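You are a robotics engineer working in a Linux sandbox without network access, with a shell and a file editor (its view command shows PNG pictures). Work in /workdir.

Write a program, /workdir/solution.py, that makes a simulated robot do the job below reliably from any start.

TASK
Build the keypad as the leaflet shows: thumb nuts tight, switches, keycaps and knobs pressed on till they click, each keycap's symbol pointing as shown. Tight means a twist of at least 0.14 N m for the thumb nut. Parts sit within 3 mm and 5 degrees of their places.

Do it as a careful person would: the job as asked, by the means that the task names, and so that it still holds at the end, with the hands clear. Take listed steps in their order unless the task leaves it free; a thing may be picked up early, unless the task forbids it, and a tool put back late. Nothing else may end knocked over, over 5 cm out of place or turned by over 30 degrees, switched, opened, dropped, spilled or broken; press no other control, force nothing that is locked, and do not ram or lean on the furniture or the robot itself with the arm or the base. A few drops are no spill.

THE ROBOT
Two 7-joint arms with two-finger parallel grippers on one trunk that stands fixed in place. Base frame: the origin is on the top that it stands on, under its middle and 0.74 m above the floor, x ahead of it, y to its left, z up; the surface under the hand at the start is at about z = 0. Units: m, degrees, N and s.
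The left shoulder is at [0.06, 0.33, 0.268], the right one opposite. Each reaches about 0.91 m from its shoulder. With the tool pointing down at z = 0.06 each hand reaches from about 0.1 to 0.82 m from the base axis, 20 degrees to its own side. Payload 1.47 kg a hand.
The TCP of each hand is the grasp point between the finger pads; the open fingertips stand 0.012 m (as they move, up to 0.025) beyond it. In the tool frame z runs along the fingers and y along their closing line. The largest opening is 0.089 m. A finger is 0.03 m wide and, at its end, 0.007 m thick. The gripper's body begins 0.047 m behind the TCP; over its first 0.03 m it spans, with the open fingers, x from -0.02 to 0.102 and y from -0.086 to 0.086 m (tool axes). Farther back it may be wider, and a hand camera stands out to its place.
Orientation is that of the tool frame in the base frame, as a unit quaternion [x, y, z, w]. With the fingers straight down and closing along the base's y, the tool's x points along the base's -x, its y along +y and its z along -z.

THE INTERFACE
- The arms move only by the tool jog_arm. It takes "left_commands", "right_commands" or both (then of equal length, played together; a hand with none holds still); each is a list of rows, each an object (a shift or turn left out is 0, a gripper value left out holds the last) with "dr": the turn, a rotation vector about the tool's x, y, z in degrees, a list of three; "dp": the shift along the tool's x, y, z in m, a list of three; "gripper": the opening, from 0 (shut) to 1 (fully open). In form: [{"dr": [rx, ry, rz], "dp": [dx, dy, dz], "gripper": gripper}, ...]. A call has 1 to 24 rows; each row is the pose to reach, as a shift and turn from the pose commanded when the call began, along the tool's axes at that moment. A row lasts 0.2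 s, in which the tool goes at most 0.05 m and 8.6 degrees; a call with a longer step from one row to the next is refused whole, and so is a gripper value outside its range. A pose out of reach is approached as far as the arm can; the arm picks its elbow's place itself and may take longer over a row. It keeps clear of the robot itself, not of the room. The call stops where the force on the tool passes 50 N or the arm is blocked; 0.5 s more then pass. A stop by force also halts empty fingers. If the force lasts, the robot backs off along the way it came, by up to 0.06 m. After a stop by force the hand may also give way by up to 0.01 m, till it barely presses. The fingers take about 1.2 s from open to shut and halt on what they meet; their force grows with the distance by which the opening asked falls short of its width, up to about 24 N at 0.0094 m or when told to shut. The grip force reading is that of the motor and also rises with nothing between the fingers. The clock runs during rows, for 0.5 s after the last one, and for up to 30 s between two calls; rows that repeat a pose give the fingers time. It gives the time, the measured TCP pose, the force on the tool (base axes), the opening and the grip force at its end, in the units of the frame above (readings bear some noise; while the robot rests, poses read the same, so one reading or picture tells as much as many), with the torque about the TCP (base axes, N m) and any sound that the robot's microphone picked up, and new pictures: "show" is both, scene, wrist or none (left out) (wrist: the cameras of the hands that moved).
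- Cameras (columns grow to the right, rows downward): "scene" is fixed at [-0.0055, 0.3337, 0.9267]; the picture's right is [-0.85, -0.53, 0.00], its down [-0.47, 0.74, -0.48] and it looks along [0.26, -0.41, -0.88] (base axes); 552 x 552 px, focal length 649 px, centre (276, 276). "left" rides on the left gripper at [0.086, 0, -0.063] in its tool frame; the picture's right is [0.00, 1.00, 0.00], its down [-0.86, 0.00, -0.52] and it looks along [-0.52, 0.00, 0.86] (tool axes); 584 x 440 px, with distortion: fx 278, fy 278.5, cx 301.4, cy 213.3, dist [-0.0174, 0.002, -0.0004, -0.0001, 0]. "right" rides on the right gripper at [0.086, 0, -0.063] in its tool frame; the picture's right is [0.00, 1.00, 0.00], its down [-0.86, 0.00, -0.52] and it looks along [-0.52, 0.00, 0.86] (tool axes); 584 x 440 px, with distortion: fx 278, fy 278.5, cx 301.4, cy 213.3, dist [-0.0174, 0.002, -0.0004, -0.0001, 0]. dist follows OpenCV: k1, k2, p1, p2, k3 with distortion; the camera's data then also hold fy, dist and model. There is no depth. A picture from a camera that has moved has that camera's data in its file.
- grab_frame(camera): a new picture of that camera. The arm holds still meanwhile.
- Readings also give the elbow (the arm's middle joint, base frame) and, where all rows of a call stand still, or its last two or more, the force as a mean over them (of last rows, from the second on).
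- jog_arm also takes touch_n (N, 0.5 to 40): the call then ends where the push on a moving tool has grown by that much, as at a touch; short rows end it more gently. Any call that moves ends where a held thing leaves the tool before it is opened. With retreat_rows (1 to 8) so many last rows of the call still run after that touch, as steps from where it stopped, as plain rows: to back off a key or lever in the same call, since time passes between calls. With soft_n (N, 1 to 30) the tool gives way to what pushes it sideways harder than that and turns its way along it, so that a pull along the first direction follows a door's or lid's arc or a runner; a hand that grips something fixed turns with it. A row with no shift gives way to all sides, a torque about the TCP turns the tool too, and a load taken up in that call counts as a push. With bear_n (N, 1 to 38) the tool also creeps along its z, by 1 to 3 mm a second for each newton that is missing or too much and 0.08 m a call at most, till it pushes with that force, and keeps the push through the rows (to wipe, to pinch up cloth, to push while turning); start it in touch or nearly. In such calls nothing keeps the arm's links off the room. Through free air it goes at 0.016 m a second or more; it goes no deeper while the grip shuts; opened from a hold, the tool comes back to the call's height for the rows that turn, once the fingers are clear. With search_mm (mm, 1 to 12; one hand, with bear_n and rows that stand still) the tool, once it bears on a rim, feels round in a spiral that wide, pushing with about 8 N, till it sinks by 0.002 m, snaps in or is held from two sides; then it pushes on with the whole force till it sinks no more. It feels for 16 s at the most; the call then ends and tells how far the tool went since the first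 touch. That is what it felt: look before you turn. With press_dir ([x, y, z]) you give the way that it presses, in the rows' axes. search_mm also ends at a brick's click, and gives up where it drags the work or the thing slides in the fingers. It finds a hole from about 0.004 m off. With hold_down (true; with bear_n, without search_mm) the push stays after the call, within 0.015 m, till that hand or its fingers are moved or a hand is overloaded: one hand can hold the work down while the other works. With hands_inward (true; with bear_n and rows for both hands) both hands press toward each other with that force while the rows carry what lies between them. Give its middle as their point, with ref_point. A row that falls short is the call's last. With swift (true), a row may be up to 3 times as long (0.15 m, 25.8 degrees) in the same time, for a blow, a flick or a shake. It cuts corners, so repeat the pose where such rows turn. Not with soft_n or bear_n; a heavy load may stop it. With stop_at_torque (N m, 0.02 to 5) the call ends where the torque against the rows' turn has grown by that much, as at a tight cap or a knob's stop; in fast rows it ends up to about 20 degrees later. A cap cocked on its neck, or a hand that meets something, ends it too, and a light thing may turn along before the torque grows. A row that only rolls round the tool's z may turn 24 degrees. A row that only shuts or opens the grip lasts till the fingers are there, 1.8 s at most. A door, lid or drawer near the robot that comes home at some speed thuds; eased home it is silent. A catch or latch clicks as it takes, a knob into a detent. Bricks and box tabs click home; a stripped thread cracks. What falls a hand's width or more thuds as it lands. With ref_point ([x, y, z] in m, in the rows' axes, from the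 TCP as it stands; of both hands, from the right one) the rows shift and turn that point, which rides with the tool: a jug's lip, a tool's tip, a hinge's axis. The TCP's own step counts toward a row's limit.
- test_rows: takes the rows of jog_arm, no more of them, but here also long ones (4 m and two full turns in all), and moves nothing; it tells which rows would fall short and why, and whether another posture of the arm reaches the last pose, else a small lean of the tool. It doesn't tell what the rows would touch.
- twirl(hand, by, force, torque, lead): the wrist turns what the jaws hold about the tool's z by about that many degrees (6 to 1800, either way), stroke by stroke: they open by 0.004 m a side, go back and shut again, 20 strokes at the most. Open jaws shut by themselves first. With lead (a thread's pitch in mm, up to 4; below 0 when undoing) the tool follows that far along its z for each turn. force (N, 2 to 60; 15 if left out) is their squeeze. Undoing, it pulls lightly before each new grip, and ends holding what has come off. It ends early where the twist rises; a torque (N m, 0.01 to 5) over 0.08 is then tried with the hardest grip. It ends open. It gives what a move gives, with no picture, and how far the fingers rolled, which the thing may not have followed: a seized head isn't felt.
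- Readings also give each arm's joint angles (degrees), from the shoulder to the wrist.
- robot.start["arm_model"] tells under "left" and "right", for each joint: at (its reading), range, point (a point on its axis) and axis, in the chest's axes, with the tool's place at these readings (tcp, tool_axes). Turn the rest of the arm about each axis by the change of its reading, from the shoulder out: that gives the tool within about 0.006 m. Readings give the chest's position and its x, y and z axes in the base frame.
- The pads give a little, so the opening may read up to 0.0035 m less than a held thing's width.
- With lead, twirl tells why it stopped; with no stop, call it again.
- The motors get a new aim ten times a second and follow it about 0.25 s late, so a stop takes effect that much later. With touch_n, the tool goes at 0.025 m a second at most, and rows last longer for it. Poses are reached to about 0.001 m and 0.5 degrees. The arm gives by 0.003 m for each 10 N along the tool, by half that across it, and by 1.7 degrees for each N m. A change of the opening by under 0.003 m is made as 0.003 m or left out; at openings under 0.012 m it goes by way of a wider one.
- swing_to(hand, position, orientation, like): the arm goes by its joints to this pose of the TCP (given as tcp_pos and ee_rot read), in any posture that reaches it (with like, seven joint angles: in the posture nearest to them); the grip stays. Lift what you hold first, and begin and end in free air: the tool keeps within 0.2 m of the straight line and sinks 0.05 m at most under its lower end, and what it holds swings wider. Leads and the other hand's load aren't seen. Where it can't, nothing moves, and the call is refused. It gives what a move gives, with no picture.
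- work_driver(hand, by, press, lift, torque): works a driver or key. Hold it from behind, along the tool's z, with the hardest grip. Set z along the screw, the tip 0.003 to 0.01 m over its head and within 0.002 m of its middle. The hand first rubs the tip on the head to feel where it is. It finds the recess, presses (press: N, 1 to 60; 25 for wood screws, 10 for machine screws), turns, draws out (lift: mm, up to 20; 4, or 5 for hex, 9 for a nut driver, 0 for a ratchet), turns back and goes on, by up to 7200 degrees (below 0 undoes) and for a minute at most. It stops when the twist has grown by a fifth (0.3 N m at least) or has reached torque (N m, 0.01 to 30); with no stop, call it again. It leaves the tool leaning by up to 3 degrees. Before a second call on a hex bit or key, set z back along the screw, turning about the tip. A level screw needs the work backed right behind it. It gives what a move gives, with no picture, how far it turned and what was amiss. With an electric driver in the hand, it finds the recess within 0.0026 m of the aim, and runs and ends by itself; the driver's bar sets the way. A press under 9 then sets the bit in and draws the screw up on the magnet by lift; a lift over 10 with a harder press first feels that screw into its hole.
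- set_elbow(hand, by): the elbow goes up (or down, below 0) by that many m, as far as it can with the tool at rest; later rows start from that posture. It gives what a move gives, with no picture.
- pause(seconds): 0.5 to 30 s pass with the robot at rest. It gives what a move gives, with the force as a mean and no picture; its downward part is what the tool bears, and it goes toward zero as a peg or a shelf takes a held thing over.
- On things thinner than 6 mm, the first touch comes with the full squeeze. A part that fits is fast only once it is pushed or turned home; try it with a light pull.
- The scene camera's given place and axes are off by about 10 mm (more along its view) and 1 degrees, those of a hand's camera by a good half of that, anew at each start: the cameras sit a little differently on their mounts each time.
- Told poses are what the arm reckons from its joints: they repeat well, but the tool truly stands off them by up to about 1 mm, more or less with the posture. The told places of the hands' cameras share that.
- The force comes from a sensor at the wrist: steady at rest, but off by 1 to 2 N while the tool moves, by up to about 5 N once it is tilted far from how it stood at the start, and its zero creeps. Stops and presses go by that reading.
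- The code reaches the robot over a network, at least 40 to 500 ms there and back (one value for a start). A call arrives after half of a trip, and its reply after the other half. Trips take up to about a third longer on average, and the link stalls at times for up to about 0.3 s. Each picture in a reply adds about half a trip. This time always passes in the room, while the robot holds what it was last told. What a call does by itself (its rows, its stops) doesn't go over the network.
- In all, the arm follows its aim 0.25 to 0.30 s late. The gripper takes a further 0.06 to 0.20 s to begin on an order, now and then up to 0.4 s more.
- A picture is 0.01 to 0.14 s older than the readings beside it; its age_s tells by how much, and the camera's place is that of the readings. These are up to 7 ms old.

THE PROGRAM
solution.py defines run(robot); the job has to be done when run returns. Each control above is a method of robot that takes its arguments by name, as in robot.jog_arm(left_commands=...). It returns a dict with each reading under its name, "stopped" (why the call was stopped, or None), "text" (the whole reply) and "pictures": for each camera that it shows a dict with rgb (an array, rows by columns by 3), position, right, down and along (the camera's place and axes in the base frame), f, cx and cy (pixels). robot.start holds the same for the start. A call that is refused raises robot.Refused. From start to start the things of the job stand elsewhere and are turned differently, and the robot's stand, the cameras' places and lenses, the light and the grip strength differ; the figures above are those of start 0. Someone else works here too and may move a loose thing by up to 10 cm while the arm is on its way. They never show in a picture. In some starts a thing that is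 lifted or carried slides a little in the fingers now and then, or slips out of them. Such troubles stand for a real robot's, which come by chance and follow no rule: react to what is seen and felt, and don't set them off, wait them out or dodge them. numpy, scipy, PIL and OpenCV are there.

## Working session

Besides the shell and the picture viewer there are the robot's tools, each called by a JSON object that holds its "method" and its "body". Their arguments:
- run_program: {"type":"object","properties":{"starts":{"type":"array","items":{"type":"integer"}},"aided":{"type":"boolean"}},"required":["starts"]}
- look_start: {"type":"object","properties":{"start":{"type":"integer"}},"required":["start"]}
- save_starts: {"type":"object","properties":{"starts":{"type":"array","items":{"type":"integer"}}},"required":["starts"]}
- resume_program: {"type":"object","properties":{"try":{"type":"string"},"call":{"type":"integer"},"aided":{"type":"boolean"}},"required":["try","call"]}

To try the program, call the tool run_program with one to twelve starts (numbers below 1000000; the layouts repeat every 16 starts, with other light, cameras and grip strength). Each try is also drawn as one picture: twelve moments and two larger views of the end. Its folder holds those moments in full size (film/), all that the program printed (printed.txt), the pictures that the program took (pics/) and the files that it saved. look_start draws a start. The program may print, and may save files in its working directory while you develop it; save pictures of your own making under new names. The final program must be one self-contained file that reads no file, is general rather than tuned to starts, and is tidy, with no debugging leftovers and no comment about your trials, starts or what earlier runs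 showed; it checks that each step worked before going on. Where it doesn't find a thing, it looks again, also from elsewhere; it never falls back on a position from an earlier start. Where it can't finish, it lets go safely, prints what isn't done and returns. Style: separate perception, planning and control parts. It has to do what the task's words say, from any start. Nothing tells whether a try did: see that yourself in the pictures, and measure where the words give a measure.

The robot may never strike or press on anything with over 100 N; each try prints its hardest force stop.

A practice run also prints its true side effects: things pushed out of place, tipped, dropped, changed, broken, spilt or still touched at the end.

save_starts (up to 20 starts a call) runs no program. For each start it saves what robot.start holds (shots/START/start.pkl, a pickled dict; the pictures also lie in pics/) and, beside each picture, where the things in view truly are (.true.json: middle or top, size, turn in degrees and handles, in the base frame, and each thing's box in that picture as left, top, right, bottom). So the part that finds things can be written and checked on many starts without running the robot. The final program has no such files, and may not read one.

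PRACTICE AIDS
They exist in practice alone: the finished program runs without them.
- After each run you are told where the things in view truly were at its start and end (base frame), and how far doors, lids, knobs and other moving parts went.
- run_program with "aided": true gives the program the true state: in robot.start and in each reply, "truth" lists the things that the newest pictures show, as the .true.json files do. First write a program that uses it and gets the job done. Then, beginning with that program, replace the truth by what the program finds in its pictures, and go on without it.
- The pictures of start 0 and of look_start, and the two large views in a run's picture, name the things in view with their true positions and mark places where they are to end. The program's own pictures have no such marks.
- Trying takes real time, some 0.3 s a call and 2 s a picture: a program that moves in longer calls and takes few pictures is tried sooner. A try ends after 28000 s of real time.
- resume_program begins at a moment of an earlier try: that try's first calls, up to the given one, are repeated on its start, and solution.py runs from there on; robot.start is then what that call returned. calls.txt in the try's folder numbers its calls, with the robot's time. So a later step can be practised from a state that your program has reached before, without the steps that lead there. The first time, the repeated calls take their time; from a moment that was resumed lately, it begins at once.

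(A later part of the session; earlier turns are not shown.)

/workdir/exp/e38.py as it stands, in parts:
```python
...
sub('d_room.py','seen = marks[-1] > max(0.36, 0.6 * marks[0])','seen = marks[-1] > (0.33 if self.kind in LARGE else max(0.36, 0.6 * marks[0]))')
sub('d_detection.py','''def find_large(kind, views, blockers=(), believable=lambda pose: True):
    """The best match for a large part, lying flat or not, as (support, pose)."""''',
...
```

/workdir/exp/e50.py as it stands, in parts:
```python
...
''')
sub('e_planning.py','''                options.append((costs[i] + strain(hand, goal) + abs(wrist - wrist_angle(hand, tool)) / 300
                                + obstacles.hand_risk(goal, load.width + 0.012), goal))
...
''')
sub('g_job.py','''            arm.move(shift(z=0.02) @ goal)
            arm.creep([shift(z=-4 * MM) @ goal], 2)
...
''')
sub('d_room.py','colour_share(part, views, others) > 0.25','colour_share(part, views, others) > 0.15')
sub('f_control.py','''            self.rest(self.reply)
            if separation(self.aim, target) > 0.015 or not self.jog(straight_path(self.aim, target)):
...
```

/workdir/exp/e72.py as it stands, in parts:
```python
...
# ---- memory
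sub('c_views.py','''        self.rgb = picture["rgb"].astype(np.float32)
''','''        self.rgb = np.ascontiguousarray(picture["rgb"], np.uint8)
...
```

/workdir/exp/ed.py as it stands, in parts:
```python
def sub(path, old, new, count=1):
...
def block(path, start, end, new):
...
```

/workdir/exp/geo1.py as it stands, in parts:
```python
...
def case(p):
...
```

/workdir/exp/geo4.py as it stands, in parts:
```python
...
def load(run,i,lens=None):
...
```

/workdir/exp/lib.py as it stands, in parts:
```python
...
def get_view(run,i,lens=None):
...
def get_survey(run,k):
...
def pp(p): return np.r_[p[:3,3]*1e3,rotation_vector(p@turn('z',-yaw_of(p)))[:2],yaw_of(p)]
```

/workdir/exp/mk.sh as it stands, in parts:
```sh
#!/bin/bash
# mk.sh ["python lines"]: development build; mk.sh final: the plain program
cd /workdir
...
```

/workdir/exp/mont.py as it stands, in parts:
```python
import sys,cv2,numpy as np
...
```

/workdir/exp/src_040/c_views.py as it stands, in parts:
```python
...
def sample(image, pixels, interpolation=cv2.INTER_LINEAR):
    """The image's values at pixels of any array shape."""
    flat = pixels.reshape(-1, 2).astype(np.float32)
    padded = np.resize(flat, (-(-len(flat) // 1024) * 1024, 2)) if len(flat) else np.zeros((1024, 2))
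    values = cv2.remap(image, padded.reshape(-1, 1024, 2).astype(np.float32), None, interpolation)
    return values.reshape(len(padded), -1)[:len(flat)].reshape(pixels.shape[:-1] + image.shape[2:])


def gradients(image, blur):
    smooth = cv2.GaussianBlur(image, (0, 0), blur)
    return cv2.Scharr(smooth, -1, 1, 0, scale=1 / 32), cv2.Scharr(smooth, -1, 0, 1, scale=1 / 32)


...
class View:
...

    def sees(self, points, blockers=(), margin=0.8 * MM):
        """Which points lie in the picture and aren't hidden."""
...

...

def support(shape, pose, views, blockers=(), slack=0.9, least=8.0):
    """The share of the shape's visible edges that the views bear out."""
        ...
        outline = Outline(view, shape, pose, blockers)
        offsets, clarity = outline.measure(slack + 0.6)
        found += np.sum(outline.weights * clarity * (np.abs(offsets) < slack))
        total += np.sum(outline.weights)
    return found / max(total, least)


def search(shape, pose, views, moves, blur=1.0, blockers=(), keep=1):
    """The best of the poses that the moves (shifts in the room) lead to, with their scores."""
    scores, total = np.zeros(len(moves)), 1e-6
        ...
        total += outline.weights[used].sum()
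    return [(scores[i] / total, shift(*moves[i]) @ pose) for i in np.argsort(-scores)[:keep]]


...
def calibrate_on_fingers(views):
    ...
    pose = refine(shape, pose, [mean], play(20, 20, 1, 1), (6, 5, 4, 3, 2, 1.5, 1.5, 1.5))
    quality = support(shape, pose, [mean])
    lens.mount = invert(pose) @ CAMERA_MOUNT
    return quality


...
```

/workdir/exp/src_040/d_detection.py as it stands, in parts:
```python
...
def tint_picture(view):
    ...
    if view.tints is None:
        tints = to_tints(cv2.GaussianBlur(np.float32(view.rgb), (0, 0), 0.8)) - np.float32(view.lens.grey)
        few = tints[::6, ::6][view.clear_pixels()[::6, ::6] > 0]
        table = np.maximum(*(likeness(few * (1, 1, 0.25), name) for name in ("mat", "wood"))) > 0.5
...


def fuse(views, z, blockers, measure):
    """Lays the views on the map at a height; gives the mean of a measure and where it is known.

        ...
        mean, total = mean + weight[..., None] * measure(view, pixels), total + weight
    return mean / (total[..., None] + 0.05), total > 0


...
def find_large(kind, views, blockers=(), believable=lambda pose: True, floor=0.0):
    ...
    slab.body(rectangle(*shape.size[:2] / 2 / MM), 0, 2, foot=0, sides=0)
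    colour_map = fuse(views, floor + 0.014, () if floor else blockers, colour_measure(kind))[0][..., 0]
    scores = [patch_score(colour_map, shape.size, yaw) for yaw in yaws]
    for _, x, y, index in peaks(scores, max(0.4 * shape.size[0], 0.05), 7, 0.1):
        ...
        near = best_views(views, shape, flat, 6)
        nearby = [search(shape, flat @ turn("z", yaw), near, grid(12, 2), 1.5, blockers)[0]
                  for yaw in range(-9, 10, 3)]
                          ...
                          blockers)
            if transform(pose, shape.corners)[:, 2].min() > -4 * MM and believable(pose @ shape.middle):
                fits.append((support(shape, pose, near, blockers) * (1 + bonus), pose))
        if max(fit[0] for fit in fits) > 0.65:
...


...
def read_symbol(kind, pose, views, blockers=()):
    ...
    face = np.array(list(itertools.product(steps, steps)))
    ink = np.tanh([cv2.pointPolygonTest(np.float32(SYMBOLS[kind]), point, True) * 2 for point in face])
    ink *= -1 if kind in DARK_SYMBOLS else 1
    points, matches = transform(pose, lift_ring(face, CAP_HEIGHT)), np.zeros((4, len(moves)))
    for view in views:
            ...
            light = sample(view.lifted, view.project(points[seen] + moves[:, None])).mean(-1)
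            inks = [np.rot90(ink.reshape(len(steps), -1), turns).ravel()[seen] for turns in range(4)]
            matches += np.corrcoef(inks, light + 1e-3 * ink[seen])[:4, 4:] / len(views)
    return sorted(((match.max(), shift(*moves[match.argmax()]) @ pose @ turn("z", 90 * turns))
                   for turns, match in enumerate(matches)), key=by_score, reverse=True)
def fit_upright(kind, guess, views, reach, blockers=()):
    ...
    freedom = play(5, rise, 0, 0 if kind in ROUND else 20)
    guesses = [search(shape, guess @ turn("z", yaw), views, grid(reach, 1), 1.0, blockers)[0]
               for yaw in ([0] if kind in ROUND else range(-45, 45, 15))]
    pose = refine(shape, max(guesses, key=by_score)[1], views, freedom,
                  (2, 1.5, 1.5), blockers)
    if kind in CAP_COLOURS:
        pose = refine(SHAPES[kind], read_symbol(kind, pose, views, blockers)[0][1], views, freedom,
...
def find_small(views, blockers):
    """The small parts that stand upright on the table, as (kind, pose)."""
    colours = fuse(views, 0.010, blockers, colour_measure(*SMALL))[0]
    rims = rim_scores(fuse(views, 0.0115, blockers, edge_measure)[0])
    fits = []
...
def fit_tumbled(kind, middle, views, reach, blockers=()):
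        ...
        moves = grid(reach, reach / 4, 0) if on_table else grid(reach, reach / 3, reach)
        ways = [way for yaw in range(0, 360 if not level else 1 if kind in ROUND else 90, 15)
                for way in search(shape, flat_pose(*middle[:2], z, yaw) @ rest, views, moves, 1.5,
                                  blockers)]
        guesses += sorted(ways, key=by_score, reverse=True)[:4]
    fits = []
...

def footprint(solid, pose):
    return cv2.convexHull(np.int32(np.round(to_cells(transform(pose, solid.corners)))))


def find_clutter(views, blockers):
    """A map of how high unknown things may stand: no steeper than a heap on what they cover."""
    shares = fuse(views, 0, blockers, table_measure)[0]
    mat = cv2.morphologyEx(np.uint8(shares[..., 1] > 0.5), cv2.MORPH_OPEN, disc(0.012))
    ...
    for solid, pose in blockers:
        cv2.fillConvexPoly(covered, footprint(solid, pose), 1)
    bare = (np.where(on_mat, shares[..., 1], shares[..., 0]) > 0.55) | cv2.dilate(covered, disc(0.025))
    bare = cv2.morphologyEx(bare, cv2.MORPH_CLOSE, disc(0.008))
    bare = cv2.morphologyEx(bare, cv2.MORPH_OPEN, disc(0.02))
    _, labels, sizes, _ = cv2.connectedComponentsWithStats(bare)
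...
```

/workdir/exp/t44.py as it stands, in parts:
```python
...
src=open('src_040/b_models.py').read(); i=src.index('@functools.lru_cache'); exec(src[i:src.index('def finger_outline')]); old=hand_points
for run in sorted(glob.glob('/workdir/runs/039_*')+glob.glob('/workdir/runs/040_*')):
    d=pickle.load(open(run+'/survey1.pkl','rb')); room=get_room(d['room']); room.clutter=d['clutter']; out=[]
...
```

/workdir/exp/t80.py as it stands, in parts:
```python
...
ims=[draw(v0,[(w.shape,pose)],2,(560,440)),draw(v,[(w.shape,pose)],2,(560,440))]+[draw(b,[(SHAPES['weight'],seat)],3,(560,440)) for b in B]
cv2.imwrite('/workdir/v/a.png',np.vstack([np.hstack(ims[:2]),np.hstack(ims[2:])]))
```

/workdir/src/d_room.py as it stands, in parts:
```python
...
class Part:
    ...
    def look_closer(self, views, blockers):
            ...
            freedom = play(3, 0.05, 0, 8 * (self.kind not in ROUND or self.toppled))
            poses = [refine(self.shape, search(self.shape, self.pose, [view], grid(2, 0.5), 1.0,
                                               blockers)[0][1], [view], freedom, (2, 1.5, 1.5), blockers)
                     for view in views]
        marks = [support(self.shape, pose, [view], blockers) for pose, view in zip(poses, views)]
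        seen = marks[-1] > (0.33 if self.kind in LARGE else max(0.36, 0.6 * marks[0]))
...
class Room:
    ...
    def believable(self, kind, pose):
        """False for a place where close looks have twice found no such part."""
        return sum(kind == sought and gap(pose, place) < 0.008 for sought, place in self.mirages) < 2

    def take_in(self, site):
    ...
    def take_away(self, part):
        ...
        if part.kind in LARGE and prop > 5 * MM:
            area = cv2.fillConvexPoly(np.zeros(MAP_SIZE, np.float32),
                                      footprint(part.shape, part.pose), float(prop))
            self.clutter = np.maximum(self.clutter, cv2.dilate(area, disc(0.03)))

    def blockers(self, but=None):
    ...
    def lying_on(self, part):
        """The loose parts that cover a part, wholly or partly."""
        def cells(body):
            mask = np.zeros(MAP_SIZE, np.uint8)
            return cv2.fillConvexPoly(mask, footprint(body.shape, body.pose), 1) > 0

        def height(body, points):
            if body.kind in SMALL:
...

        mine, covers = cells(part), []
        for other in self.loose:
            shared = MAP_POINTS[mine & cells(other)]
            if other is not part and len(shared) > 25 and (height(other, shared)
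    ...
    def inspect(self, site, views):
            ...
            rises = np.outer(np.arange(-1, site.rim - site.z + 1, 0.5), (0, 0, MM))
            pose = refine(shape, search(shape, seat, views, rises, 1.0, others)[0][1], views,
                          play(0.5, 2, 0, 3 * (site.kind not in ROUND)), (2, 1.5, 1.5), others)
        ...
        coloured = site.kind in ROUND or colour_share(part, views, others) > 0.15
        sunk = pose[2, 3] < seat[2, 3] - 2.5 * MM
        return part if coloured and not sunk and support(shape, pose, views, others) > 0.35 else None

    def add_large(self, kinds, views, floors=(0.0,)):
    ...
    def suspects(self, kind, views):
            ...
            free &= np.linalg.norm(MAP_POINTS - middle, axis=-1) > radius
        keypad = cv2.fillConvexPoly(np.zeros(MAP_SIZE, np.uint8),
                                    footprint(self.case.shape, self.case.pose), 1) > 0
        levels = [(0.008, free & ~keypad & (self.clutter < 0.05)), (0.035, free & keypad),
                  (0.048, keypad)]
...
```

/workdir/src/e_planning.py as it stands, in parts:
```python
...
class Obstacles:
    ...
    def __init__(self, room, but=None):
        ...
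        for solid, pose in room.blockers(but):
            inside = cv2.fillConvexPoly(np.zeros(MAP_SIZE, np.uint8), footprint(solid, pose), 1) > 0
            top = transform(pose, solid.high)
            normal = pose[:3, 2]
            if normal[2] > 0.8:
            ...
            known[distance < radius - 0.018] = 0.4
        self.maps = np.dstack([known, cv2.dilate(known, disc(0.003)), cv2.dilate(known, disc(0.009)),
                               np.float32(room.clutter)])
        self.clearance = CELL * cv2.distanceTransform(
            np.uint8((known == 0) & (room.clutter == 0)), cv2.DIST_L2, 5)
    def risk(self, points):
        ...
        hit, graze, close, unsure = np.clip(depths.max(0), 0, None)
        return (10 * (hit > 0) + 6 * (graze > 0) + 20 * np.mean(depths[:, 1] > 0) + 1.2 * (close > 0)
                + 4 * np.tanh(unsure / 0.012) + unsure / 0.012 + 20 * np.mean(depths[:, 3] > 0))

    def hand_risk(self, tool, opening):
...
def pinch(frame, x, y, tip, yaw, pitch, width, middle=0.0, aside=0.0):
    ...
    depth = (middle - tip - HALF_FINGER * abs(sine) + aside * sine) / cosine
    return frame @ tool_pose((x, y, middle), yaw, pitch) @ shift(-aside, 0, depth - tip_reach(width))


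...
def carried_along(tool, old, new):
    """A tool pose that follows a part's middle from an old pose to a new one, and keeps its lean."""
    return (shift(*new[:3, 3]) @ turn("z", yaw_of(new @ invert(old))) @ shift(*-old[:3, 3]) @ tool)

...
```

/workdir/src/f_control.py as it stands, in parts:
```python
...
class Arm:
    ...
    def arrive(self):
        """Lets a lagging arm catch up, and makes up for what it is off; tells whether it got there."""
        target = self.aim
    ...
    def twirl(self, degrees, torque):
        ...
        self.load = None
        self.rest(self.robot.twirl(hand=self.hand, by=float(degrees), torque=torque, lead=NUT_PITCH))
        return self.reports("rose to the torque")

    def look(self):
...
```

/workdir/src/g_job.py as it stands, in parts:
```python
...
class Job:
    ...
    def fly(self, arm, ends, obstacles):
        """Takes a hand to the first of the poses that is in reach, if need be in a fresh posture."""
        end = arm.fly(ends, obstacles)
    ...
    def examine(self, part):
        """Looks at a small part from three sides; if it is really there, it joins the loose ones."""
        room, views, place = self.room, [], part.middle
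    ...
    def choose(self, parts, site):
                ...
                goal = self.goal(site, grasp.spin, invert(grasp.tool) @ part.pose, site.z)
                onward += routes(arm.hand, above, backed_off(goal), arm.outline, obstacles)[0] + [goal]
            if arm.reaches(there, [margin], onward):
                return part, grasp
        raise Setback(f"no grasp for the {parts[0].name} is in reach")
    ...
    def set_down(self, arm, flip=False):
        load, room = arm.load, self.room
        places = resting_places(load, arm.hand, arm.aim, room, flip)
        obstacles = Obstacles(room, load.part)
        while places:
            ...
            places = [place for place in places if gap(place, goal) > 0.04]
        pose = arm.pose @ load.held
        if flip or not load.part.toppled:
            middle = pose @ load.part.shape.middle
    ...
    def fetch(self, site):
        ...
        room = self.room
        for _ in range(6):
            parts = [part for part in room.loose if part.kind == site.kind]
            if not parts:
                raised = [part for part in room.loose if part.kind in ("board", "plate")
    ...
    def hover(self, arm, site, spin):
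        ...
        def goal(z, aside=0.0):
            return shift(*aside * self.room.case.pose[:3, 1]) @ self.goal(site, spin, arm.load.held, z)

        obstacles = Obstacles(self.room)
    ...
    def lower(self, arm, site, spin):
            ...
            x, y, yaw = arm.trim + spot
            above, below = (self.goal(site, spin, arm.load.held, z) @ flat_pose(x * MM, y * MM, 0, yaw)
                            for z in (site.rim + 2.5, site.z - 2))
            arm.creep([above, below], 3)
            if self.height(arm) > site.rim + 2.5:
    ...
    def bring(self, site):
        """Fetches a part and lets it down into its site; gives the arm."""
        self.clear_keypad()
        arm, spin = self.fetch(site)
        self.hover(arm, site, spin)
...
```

```bash
cd /workdir/exp && cat > e51.py <<'E'
from ed import *
block('c_views.py','''    flat = pixels.reshape(-1, 2).astype(np.float32)''','''

def gradients''','''    flat = pixels.reshape(-1, 2)
    padded = np.zeros((len(flat) // 1024 + 1, 1024, 2), np.float32)
    padded.reshape(-1, 2)[:len(flat)] = flat
    values = cv2.remap(image, padded, None, interpolation).reshape(padded.size // 2, -1)
    return values[:len(flat)].reshape(pixels.shape[:-1] + image.shape[2:])
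''')
sub('d_detection.py','''        tints = to_tints(cv2.GaussianBlur(np.float32(view.rgb), (0, 0), 0.8)) - np.float32(view.lens.grey)
''','''        smooth = cv2.GaussianBlur(np.float32(view.rgb), (0, 0), 0.8)
        tints = to_tints(smooth) - np.float32(view.lens.grey)
''')
sub('d_detection.py','''    colour_map = fuse(views, floor + 0.014, () if floor else blockers, colour_measure(kind))[0][..., 0]
''','''    colour_map = fuse(views, floor + 0.014, () if floor else blockers, colour_measure(kind))[..., 0]
''')
sub('d_detection.py','''    return mean / (total[..., None] + 0.05), total > 0''','''    return mean / (total[..., None] + 0.05)''')
sub('d_detection.py','''"""Lays the views on the map at a height; gives the mean of a measure and where it is known.''','''"""Lays the views on the map at a height, and gives the mean of a measure over them.''')
sub('d_detection.py','''colour_measure(*SMALL))[0]''','''colour_measure(*SMALL))''')
sub('d_detection.py','''edge_measure)[0])''','''edge_measure))''')
sub('d_detection.py','''colour_measure(kind))[0][..., 0]''','''colour_measure(kind))[..., 0]''')
sub('d_detection.py','''table_measure)[0]''','''table_measure)''')
sub('d_detection.py','''            if transform(pose, shape.corners)[:, 2].min() > -4 * MM and believable(pose @ shape.middle):
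''','''            lowest = transform(pose, shape.corners)[:, 2].min()
            if lowest > -4 * MM and believable(pose @ shape.middle):
''')
sub('d_detection.py','''    ink = np.tanh([cv2.pointPolygonTest(np.float32(SYMBOLS[kind]), point, True) * 2 for point in face])
    ink *= -1 if kind in DARK_SYMBOLS else 1
''','''    depths = [cv2.pointPolygonTest(np.float32(SYMBOLS[kind]), point, True) for point in face]
    ink = np.tanh(np.multiply(depths, -2 if kind in DARK_SYMBOLS else 2))
    inks = np.array([np.rot90(ink.reshape(len(steps), -1), turns).ravel() for turns in range(4)])
''')
sub('d_detection.py','''            inks = [np.rot90(ink.reshape(len(steps), -1), turns).ravel()[seen] for turns in range(4)]
            matches += np.corrcoef(inks, light + 1e-3 * ink[seen])[:4, 4:] / len(views)
''','''            matches += np.corrcoef(inks[:, seen], light + 1e-3 * ink[seen])[:4, 4:] / len(views)
''')
sub('d_detection.py','''    bare = (np.where(on_mat, shares[..., 1], shares[..., 0]) > 0.55) | cv2.dilate(covered, disc(0.025))
    bare = cv2.morphologyEx(bare, cv2.MORPH_CLOSE, disc(0.008))
''','''    bare = np.where(on_mat, shares[..., 1], shares[..., 0]) > 0.55
    bare = cv2.morphologyEx(bare | cv2.dilate(covered, disc(0.025)), cv2.MORPH_CLOSE, disc(0.008))
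''')
sub('d_room.py','''            poses = [refine(self.shape, search(self.shape, self.pose, [view], grid(2, 0.5), 1.0,
                                               blockers)[0][1], [view], freedom, (2, 1.5, 1.5), blockers)
                     for view in views]
''','''            guesses = [search(self.shape, self.pose, [view], grid(2, 0.5), 1.0, blockers)[1]
                       for view in views]
            poses = [refine(self.shape, guess, [view], freedom, (2, 1.5, 1.5), blockers)
                     for guess, view in zip(guesses, views)]
''')
# search gives one result
sub('c_views.py','''def search(shape, pose, views, moves, blur=1.0, blockers=(), keep=1):
    """The best of the poses that the moves (shifts in the room) lead to, with their scores."""''','''def search(shape, pose, views, moves, blur, blockers):
    """The best of the poses that the moves (shifts in the room) lead to: (score, pose)."""''')
sub('c_views.py','''    return [(scores[i] / total, shift(*moves[i]) @ pose) for i in np.argsort(-scores)[:keep]]''','''    return scores.max() / total, shift(*moves[scores.argmax()]) @ pose''')
sub('d_detection.py','''grid(12, 2), 1.5, blockers)[0]''','''grid(12, 2), 1.5, blockers)''')
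sub('d_detection.py','''grid(reach, 1), 1.0, blockers)[0]''','''grid(reach, 1), 1.0, blockers)''')
sub('d_detection.py','''        ways = [way for yaw in range(0, 360 if not level else 1 if kind in ROUND else 90, 15)
                for way in search(shape, flat_pose(*middle[:2], z, yaw) @ rest, views, moves, 1.5,
                                  blockers)]
''','''        ways = [search(shape, flat_pose(*middle[:2], z, yaw) @ rest, views, moves, 1.5, blockers)
                for yaw in range(0, 360 if not level else 1 if kind in ROUND else 90, 15)]
''')
sub('d_detection.py','''    pose = refine(shape, max(guesses, key=by_score)[1], views, freedom,
                  (2, 1.5, 1.5), blockers)
''','''    pose = refine(shape, max(guesses, key=by_score)[1], views, freedom, (2, 1.5, 1.5), blockers)
''')
sub('d_room.py','''views, rises, 1.0, others)[0][1], views,''','''views, rises, 1.0, others)[1], views,''')
sub('d_room.py','''        return sum(kind == sought and gap(pose, place) < 0.008 for sought, place in self.mirages) < 2
''','''        return sum(gap(pose, place) < 0.008 for sought, place in self.mirages if sought == kind) < 2
''')
sub('d_room.py','''        sunk = pose[2, 3] < seat[2, 3] - 2.5 * MM
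        return part if coloured and not sunk and support(shape, pose, views, others) > 0.35 else None
''','''        shaped = pose[2, 3] > seat[2, 3] - 2.5 * MM and support(shape, pose, views, others) > 0.35
        return part if coloured and shaped else None
''')
sub('e_planning.py','''        self.maps = np.dstack([known, cv2.dilate(known, disc(0.003)), cv2.dilate(known, disc(0.009)),
                               np.float32(room.clutter)])
''','''        widened = [cv2.dilate(known, disc(width)) for width in (0.003, 0.009)]
        self.maps = np.dstack([known, *widened, room.clutter])
''')
sub('e_planning.py','''        return (10 * (hit > 0) + 6 * (graze > 0) + 20 * np.mean(depths[:, 1] > 0) + 1.2 * (close > 0)
                + 4 * np.tanh(unsure / 0.012) + unsure / 0.012 + 20 * np.mean(depths[:, 3] > 0))
''','''        return (10 * (hit > 0) + 6 * (graze > 0) + 1.2 * (close > 0) + 4 * np.tanh(unsure / 0.012)
                + unsure / 0.012 + 26 * np.mean(depths[:, [1, 3]] > 0, axis=0).sum())
''')
sub('e_planning.py','''    return frame @ tool_pose((x, y, middle), yaw, pitch) @ shift(-aside, 0, depth - tip_reach(width))
''','''    tool = frame @ tool_pose((x, y, middle), yaw, pitch)
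    return tool @ shift(-aside, 0, depth - tip_reach(width))
''')
sub('e_planning.py','''"""A tool pose that follows a part's middle from an old pose to a new one, and keeps its lean."""
    return (shift(*new[:3, 3]) @ turn("z", yaw_of(new @ invert(old))) @ shift(*-old[:3, 3]) @ tool)''','''"""A tool pose that follows a part's middle from an old pose to a new one, at the same lean."""
    return shift(*new[:3, 3]) @ turn("z", yaw_of(new @ invert(old))) @ shift(*-old[:3, 3]) @ tool''')
sub('f_control.py','''"""Lets a lagging arm catch up, and makes up for what it is off; tells whether it got there."""''','''"""Lets a lagging arm catch up and makes up for its error; tells whether it got there."""''')
sub('f_control.py','''        self.rest(self.robot.twirl(hand=self.hand, by=float(degrees), torque=torque, lead=NUT_PITCH))
''','''        self.rest(self.robot.twirl(
            hand=self.hand, by=float(degrees), torque=torque, lead=NUT_PITCH))
''')
sub('g_job.py','''"""Takes a hand to the first of the poses that is in reach, if need be in a fresh posture."""''','''"""Takes a hand to the first of the poses that is in reach, if need be in a new posture."""''')
sub('g_job.py','''"""Looks at a small part from three sides; if it is really there, it joins the loose ones."""''','''"""Looks at a small part from three sides; if it is there, it joins the loose ones."""''')
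sub('g_job.py','''                onward += routes(arm.hand, above, backed_off(goal), arm.outline, obstacles)[0] + [goal]
''','''                onward += routes(arm.hand, above, backed_off(goal), arm.outline, obstacles)[0]
                onward.append(goal)
''')
sub('g_job.py','''            return shift(*aside * self.room.case.pose[:3, 1]) @ self.goal(site, spin, arm.load.held, z)
''','''            sideways = shift(*aside * self.room.case.pose[:3, 1])
            return sideways @ self.goal(site, spin, arm.load.held, z)
''')
sub('g_job.py','''            above, below = (self.goal(site, spin, arm.load.held, z) @ flat_pose(x * MM, y * MM, 0, yaw)
                            for z in (site.rim + 2.5, site.z - 2))
''','''            offset = flat_pose(x * MM, y * MM, 0, yaw)
            above, below = (self.goal(site, spin, arm.load.held, z) @ offset
                            for z in (site.rim + 2.5, site.z - 2))
''')
sub('c_views.py','''    quality = support(shape, pose, [mean])
    lens.mount = invert(pose) @ CAMERA_MOUNT
    return quality
''','''    lens.mount = invert(pose) @ CAMERA_MOUNT
''')
sub('c_views.py','''def support(shape, pose, views, blockers=(), slack=0.9, least=8.0):''','''def support(shape, pose, views, blockers=()):''')
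sub('c_views.py','''outline.measure(slack + 0.6)''','''outline.measure(1.5)''')
sub('c_views.py','''(np.abs(offsets) < slack))''','''(np.abs(offsets) < 0.9))''')
sub('c_views.py','''max(total, least)''','''max(total, 8.0)''')
sub('c_views.py','''def sees(self, points, blockers=(), margin=0.8 * MM):''','''def sees(self, points, blockers=()):''')
sub('c_views.py','''                                      margin)''','''                                      0.8 * MM)''')
# set_down never lets go in the air
sub('d_room.py','''            area = cv2.fillConvexPoly(np.zeros(MAP_SIZE, np.float32),
                                      footprint(part.shape, part.pose), float(prop))
            self.clutter = np.maximum(self.clutter, cv2.dilate(area, disc(0.03)))
''','''            self.add_clutter(part.shape, part.pose, prop)

    def add_clutter(self, shape, pose, height):
        """Notes that something of that height stands under a shape, or right beside it."""
        area = np.uint8(covered_cells(shape, pose))
        self.clutter = np.maximum(self.clutter, cv2.dilate(area, disc(0.03)) * np.float32(height))
''')
sub('d_detection.py','''def footprint(solid, pose):
    return cv2.convexHull(np.int32(np.round(to_cells(transform(pose, solid.corners)))))
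''','''def covered_cells(body, pose):
    """A mask of the cells under a solid or a shape."""
    hull = cv2.convexHull(np.int32(np.round(to_cells(transform(pose, body.corners)))))
    return cv2.fillConvexPoly(np.zeros(MAP_SIZE, np.uint8), hull, 1) > 0
''')
sub('d_detection.py','''        cv2.fillConvexPoly(covered, footprint(solid, pose), 1)
''','''        covered |= covered_cells(solid, pose)
''')
sub('d_room.py','''        def cells(body):
            mask = np.zeros(MAP_SIZE, np.uint8)
            return cv2.fillConvexPoly(mask, footprint(body.shape, body.pose), 1) > 0

''','')
sub('d_room.py','''        mine, covers = cells(part), []''','''        mine, covers = covered_cells(part.shape, part.pose), []''')
sub('d_room.py','''mine & cells(other)]''','''mine & covered_cells(other.shape, other.pose)]''')
sub('d_room.py','''        keypad = cv2.fillConvexPoly(np.zeros(MAP_SIZE, np.uint8),
                                    footprint(self.case.shape, self.case.pose), 1) > 0
''','''        keypad = covered_cells(self.case.shape, self.case.pose)
''')
sub('e_planning.py','''            inside = cv2.fillConvexPoly(np.zeros(MAP_SIZE, np.uint8), footprint(solid, pose), 1) > 0
            top = transform(pose, solid.high)
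''','''            inside, top = covered_cells(solid, pose), transform(pose, solid.high)
''')
block('g_job.py','''        places = resting_places(load, arm.hand, arm.aim, room, flip)
''','''        pose = arm.pose @ load.held
''','''        for _ in range(4):
            places = resting_places(load, arm.hand, arm.aim, room, flip)[:8]
            above = self.fly(arm, [shift(z=0.03) @ place for place in places],
                             Obstacles(room, load.part))
            arm.creep([shift(z=-0.034) @ above], 2)
            short = arm.pose[2, 3] - above[2, 3] + 0.03
            if short < 6 * MM:
                break
            room.add_clutter(load.part.shape, arm.pose @ load.held, short)
            arm.rise(0.03)
        else:
            raise Setback(f"there is no room to set the {load.part.name} down")
''')
sub('g_job.py','''        for _ in range(6):
            parts = [''','''        for _ in range(6):
            self.clear_keypad()
            parts = [''')
sub('g_job.py','''        self.clear_keypad()
        arm, spin = self.fetch(site)''','''        arm, spin = self.fetch(site)''')
E
python3 e51.py && cd .. && exp/mk.sh final; awk 'length>100{print FILENAME":"FNR": "length": "$0}' src/*.py; grep -n "footprint\|fuse(\|search(" src/*.py
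```

```text
src/c_views.py:207:def search(shape, pose, views, moves, blur, blockers):
src/c_views.py:223:    """Shifts on a grid, for search(); in millimetres."""
src/d_detection.py:57:def fuse(views, z, blockers, measure):
src/d_detection.py:166:    colour_map = fuse(views, floor + 0.014, () if floor else blockers, colour_measure(kind))[..., 0]
src/d_detection.py:171:        nearby = [search(shape, flat @ turn("z", yaw), near, grid(12, 2), 1.5, blockers)
src/d_detection.py:218:    guesses = [search(shape, guess @ turn("z", yaw), views, grid(reach, 1), 1.0, blockers)
src/d_detection.py:239:    colours = fuse(views, 0.010, blockers, colour_measure(*SMALL))
src/d_detection.py:240:    rims = rim_scores(fuse(views, 0.0115, blockers, edge_measure))
src/d_detection.py:271:        ways = [search(shape, flat_pose(*middle[:2], z, yaw) @ rest, views, moves, 1.5, blockers)
src/d_detection.py:289:        colour = fuse(views, z, blockers if z < 0.015 else (), colour_measure(kind))[..., 0]
src/d_detection.py:320:    shares = fuse(views, 0, blockers, table_measure)
src/d_room.py:49:            guesses = [search(self.shape, self.pose, [view], grid(2, 0.5), 1.0, blockers)[1]
src/d_room.py:204:            pose = refine(shape, search(shape, seat, views, rises, 1.0, others)[1], views,
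```

```bash
cd /workdir/exp && cat > t45.py <<'E'
from lib import *
import os
for run in sorted(glob.glob('/workdir/runs/040_*'))[int(sys.argv[1])::2]:
    name=os.path.basename(run); old,views,lens=get_survey(name,1); room=Room(); t=time.time(); room.read(views,None)
    d=[min((np.abs(p.pose-q.pose).max() for q in old.loose if q.kind==p.kind),default=9) for p in room.loose]
    print(name,len(old.loose),len(room.loose),'%.5f %.5f'%(max(d),np.abs(room.case.pose-old.case.pose).max()),np.abs(room.clutter-old.clutter).max(),room.clutter.dtype,'%.0fs'%(time.time()-t),flush=True)
    p=room.loose[0]; room.add_clutter(p.shape,p.pose,0.02); Obstacles(room); assert room.clutter.dtype==np.float32
E
(python3 t45.py 0 & python3 t45.py 1; wait)
```

```text
040_start18 19 19 0.00000 0.00000 0.0107 float32 23s
040_start19 17 17 0.00000 0.00000 0.0107 float32 30s
040_start20 19 19 0.00000 0.00000 0.0107 float32 21s
040_start24 18 18 0.00000 0.00000 0.0134 float32 30s
040_start25 19 19 0.00000 0.00000 0.0 float32 19s
040_start27 19 19 1.99993 0.00000 0.0 float32 17s
040_start30 19 19 0.00000 0.00000 0.0 float32 18s
040_start31 19 19 0.00000 0.00000 0.0107 float32 18s
```

{"method": "look_start", "body": {"start": 9}}

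```text
t: 0.0
left_tcp_pos: [0.3584, 0.3868, 0.3269]
left_ee_rot: [-0.003, 1.0, -0.001, 0.003]
left_wrist_force: [0.0, 0.0, 0.0]
left_torque: [0.0, 0.0, 0.0]
left_grip_width: 0.0889
left_finger_force: 0.2
left_joint angles: [-49.7, -40.3, 26.9, 131.0, 17.3, 86.0, 150.5]
left_elbow: [-0.021, 0.1969, 0.522]
right_tcp_pos: [0.4606, 0.0479, 0.2417]
right_ee_rot: [0.0, 1.0, 0.0, 0.0]
right_wrist_force: [0.0, 0.0, 0.0]
right_torque: [0.0, 0.0, 0.0]
right_grip_width: 0.0889
right_finger_force: 0.2
right_joint angles: [37.3, 15.2, 6.9, 95.6, -1.9, 69.3, -135.4]
right_elbow: [0.1571, -0.2478, 0.5369]
chest position: [0.0, 0.0002, 0.2681]
chest axes: [[1.0, 0.0, 0.0], [0.0, 1.0, 0.0], [0.0, 0.0, 1.0]]
pictures: runs/041_start9/pics/000_scene.png, runs/041_start9/pics/000_right.png, runs/041_start9/pics/000_left.png
```

```bash
cd /workdir/exp && cat > t46.py <<'E'
from lib import *
old,views,lens=get_survey('040_start27',1); room=Room(); room.read(views,None)
for p in room.loose:
    q=min((q for q in old.loose if q.kind==p.kind),key=lambda q:gap(q.pose,p.pose))
    if np.abs(p.pose-q.pose).max()>1e-4: print(p.kind,pp(p.pose),pp(q.pose))
E
python3 t46.py
```

```text
weight [378.8  177.48  -0.7    0.    -0.   -89.53] [378.8  177.48  -0.7    0.    -0.    90.47]
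```

View /workdir/runs/041_start9/pics/000_scene.png

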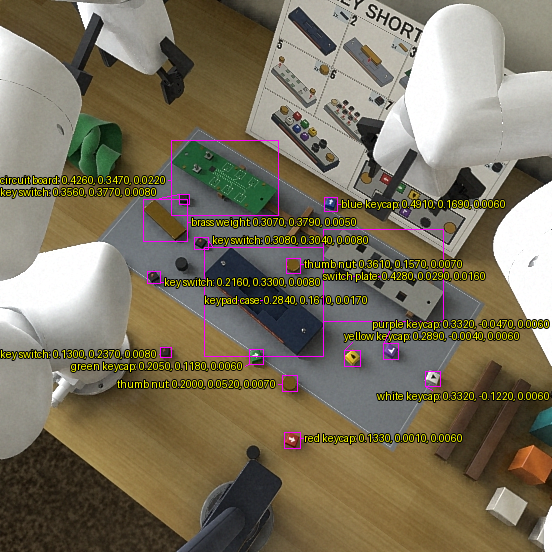

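```bash
cd /workdir/exp && cat > t47.py <<'E'
from lib import *
import os
runs=sorted(glob.glob('/workdir/runs/039_*')+glob.glob('/workdir/runs/040_*'),key=lambda r:int(r.split('start')[1])%16)
tiles=[]
for run in runs:
    name=os.path.basename(run); best=None
    # plane of the leaflet, leaning back
    Y,S=np.meshgrid(np.arange(0.40,-0.40,-0.001),np.arange(0.30,0,-0.001))
    P=np.dstack([0.55+0.3*S,Y,0.95*S])
    for i in range(16):
        v=get_view(name,i); px=v.project(P); im=sample(v.rgb,px)
        ok=transform(invert(v.camera),P)[...,2]>0.02; im[~ok]=0
        g=im.min(-1).astype(float); score=(g[150:]>130).sum()
        if best is None or score>best[0]: best=(score,im,i)
    im=best[1][60:,:,::-1].copy(); w=(im.min(-1)>130).sum(0); c=int(np.clip(np.average(np.arange(len(w)),weights=w**2+1e-6),200,600))
    im=im[:,c-200:c+200].copy(); cv2.putText(im,name[4:],(3,15),0,0.5,(0,255,255),1); tiles.append(im)
cv2.imwrite('/workdir/v/a.png',np.vstack([np.hstack(tiles[i:i+4]) for i in range(0,16,4)]))
E
python3 t47.py
```

```text
(no output)
```

View /workdir/v/a.png

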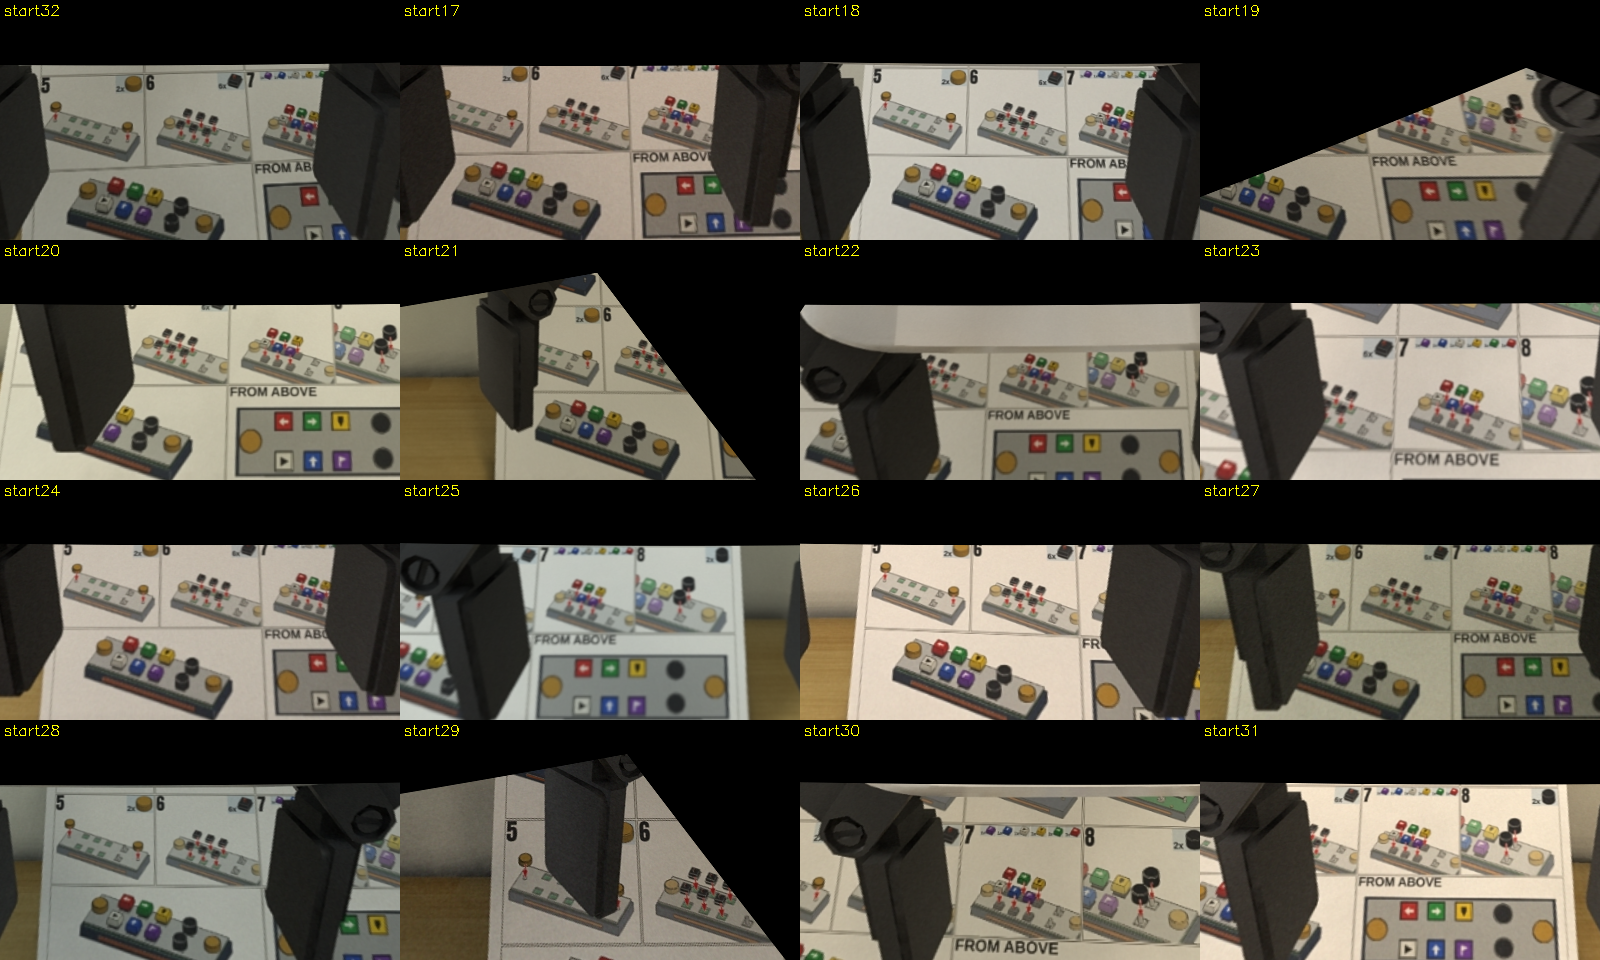

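```bash
cd /workdir && rm -rf exp/src_042 && cp -r src exp/src_042 && exp/mk.sh ATTEMPTS=10 && df -h /workdir | tail -1 && du -sh runs
```

```text
/dev/vda        252G  9.2G   73G  12% /
7.7G	runs
```

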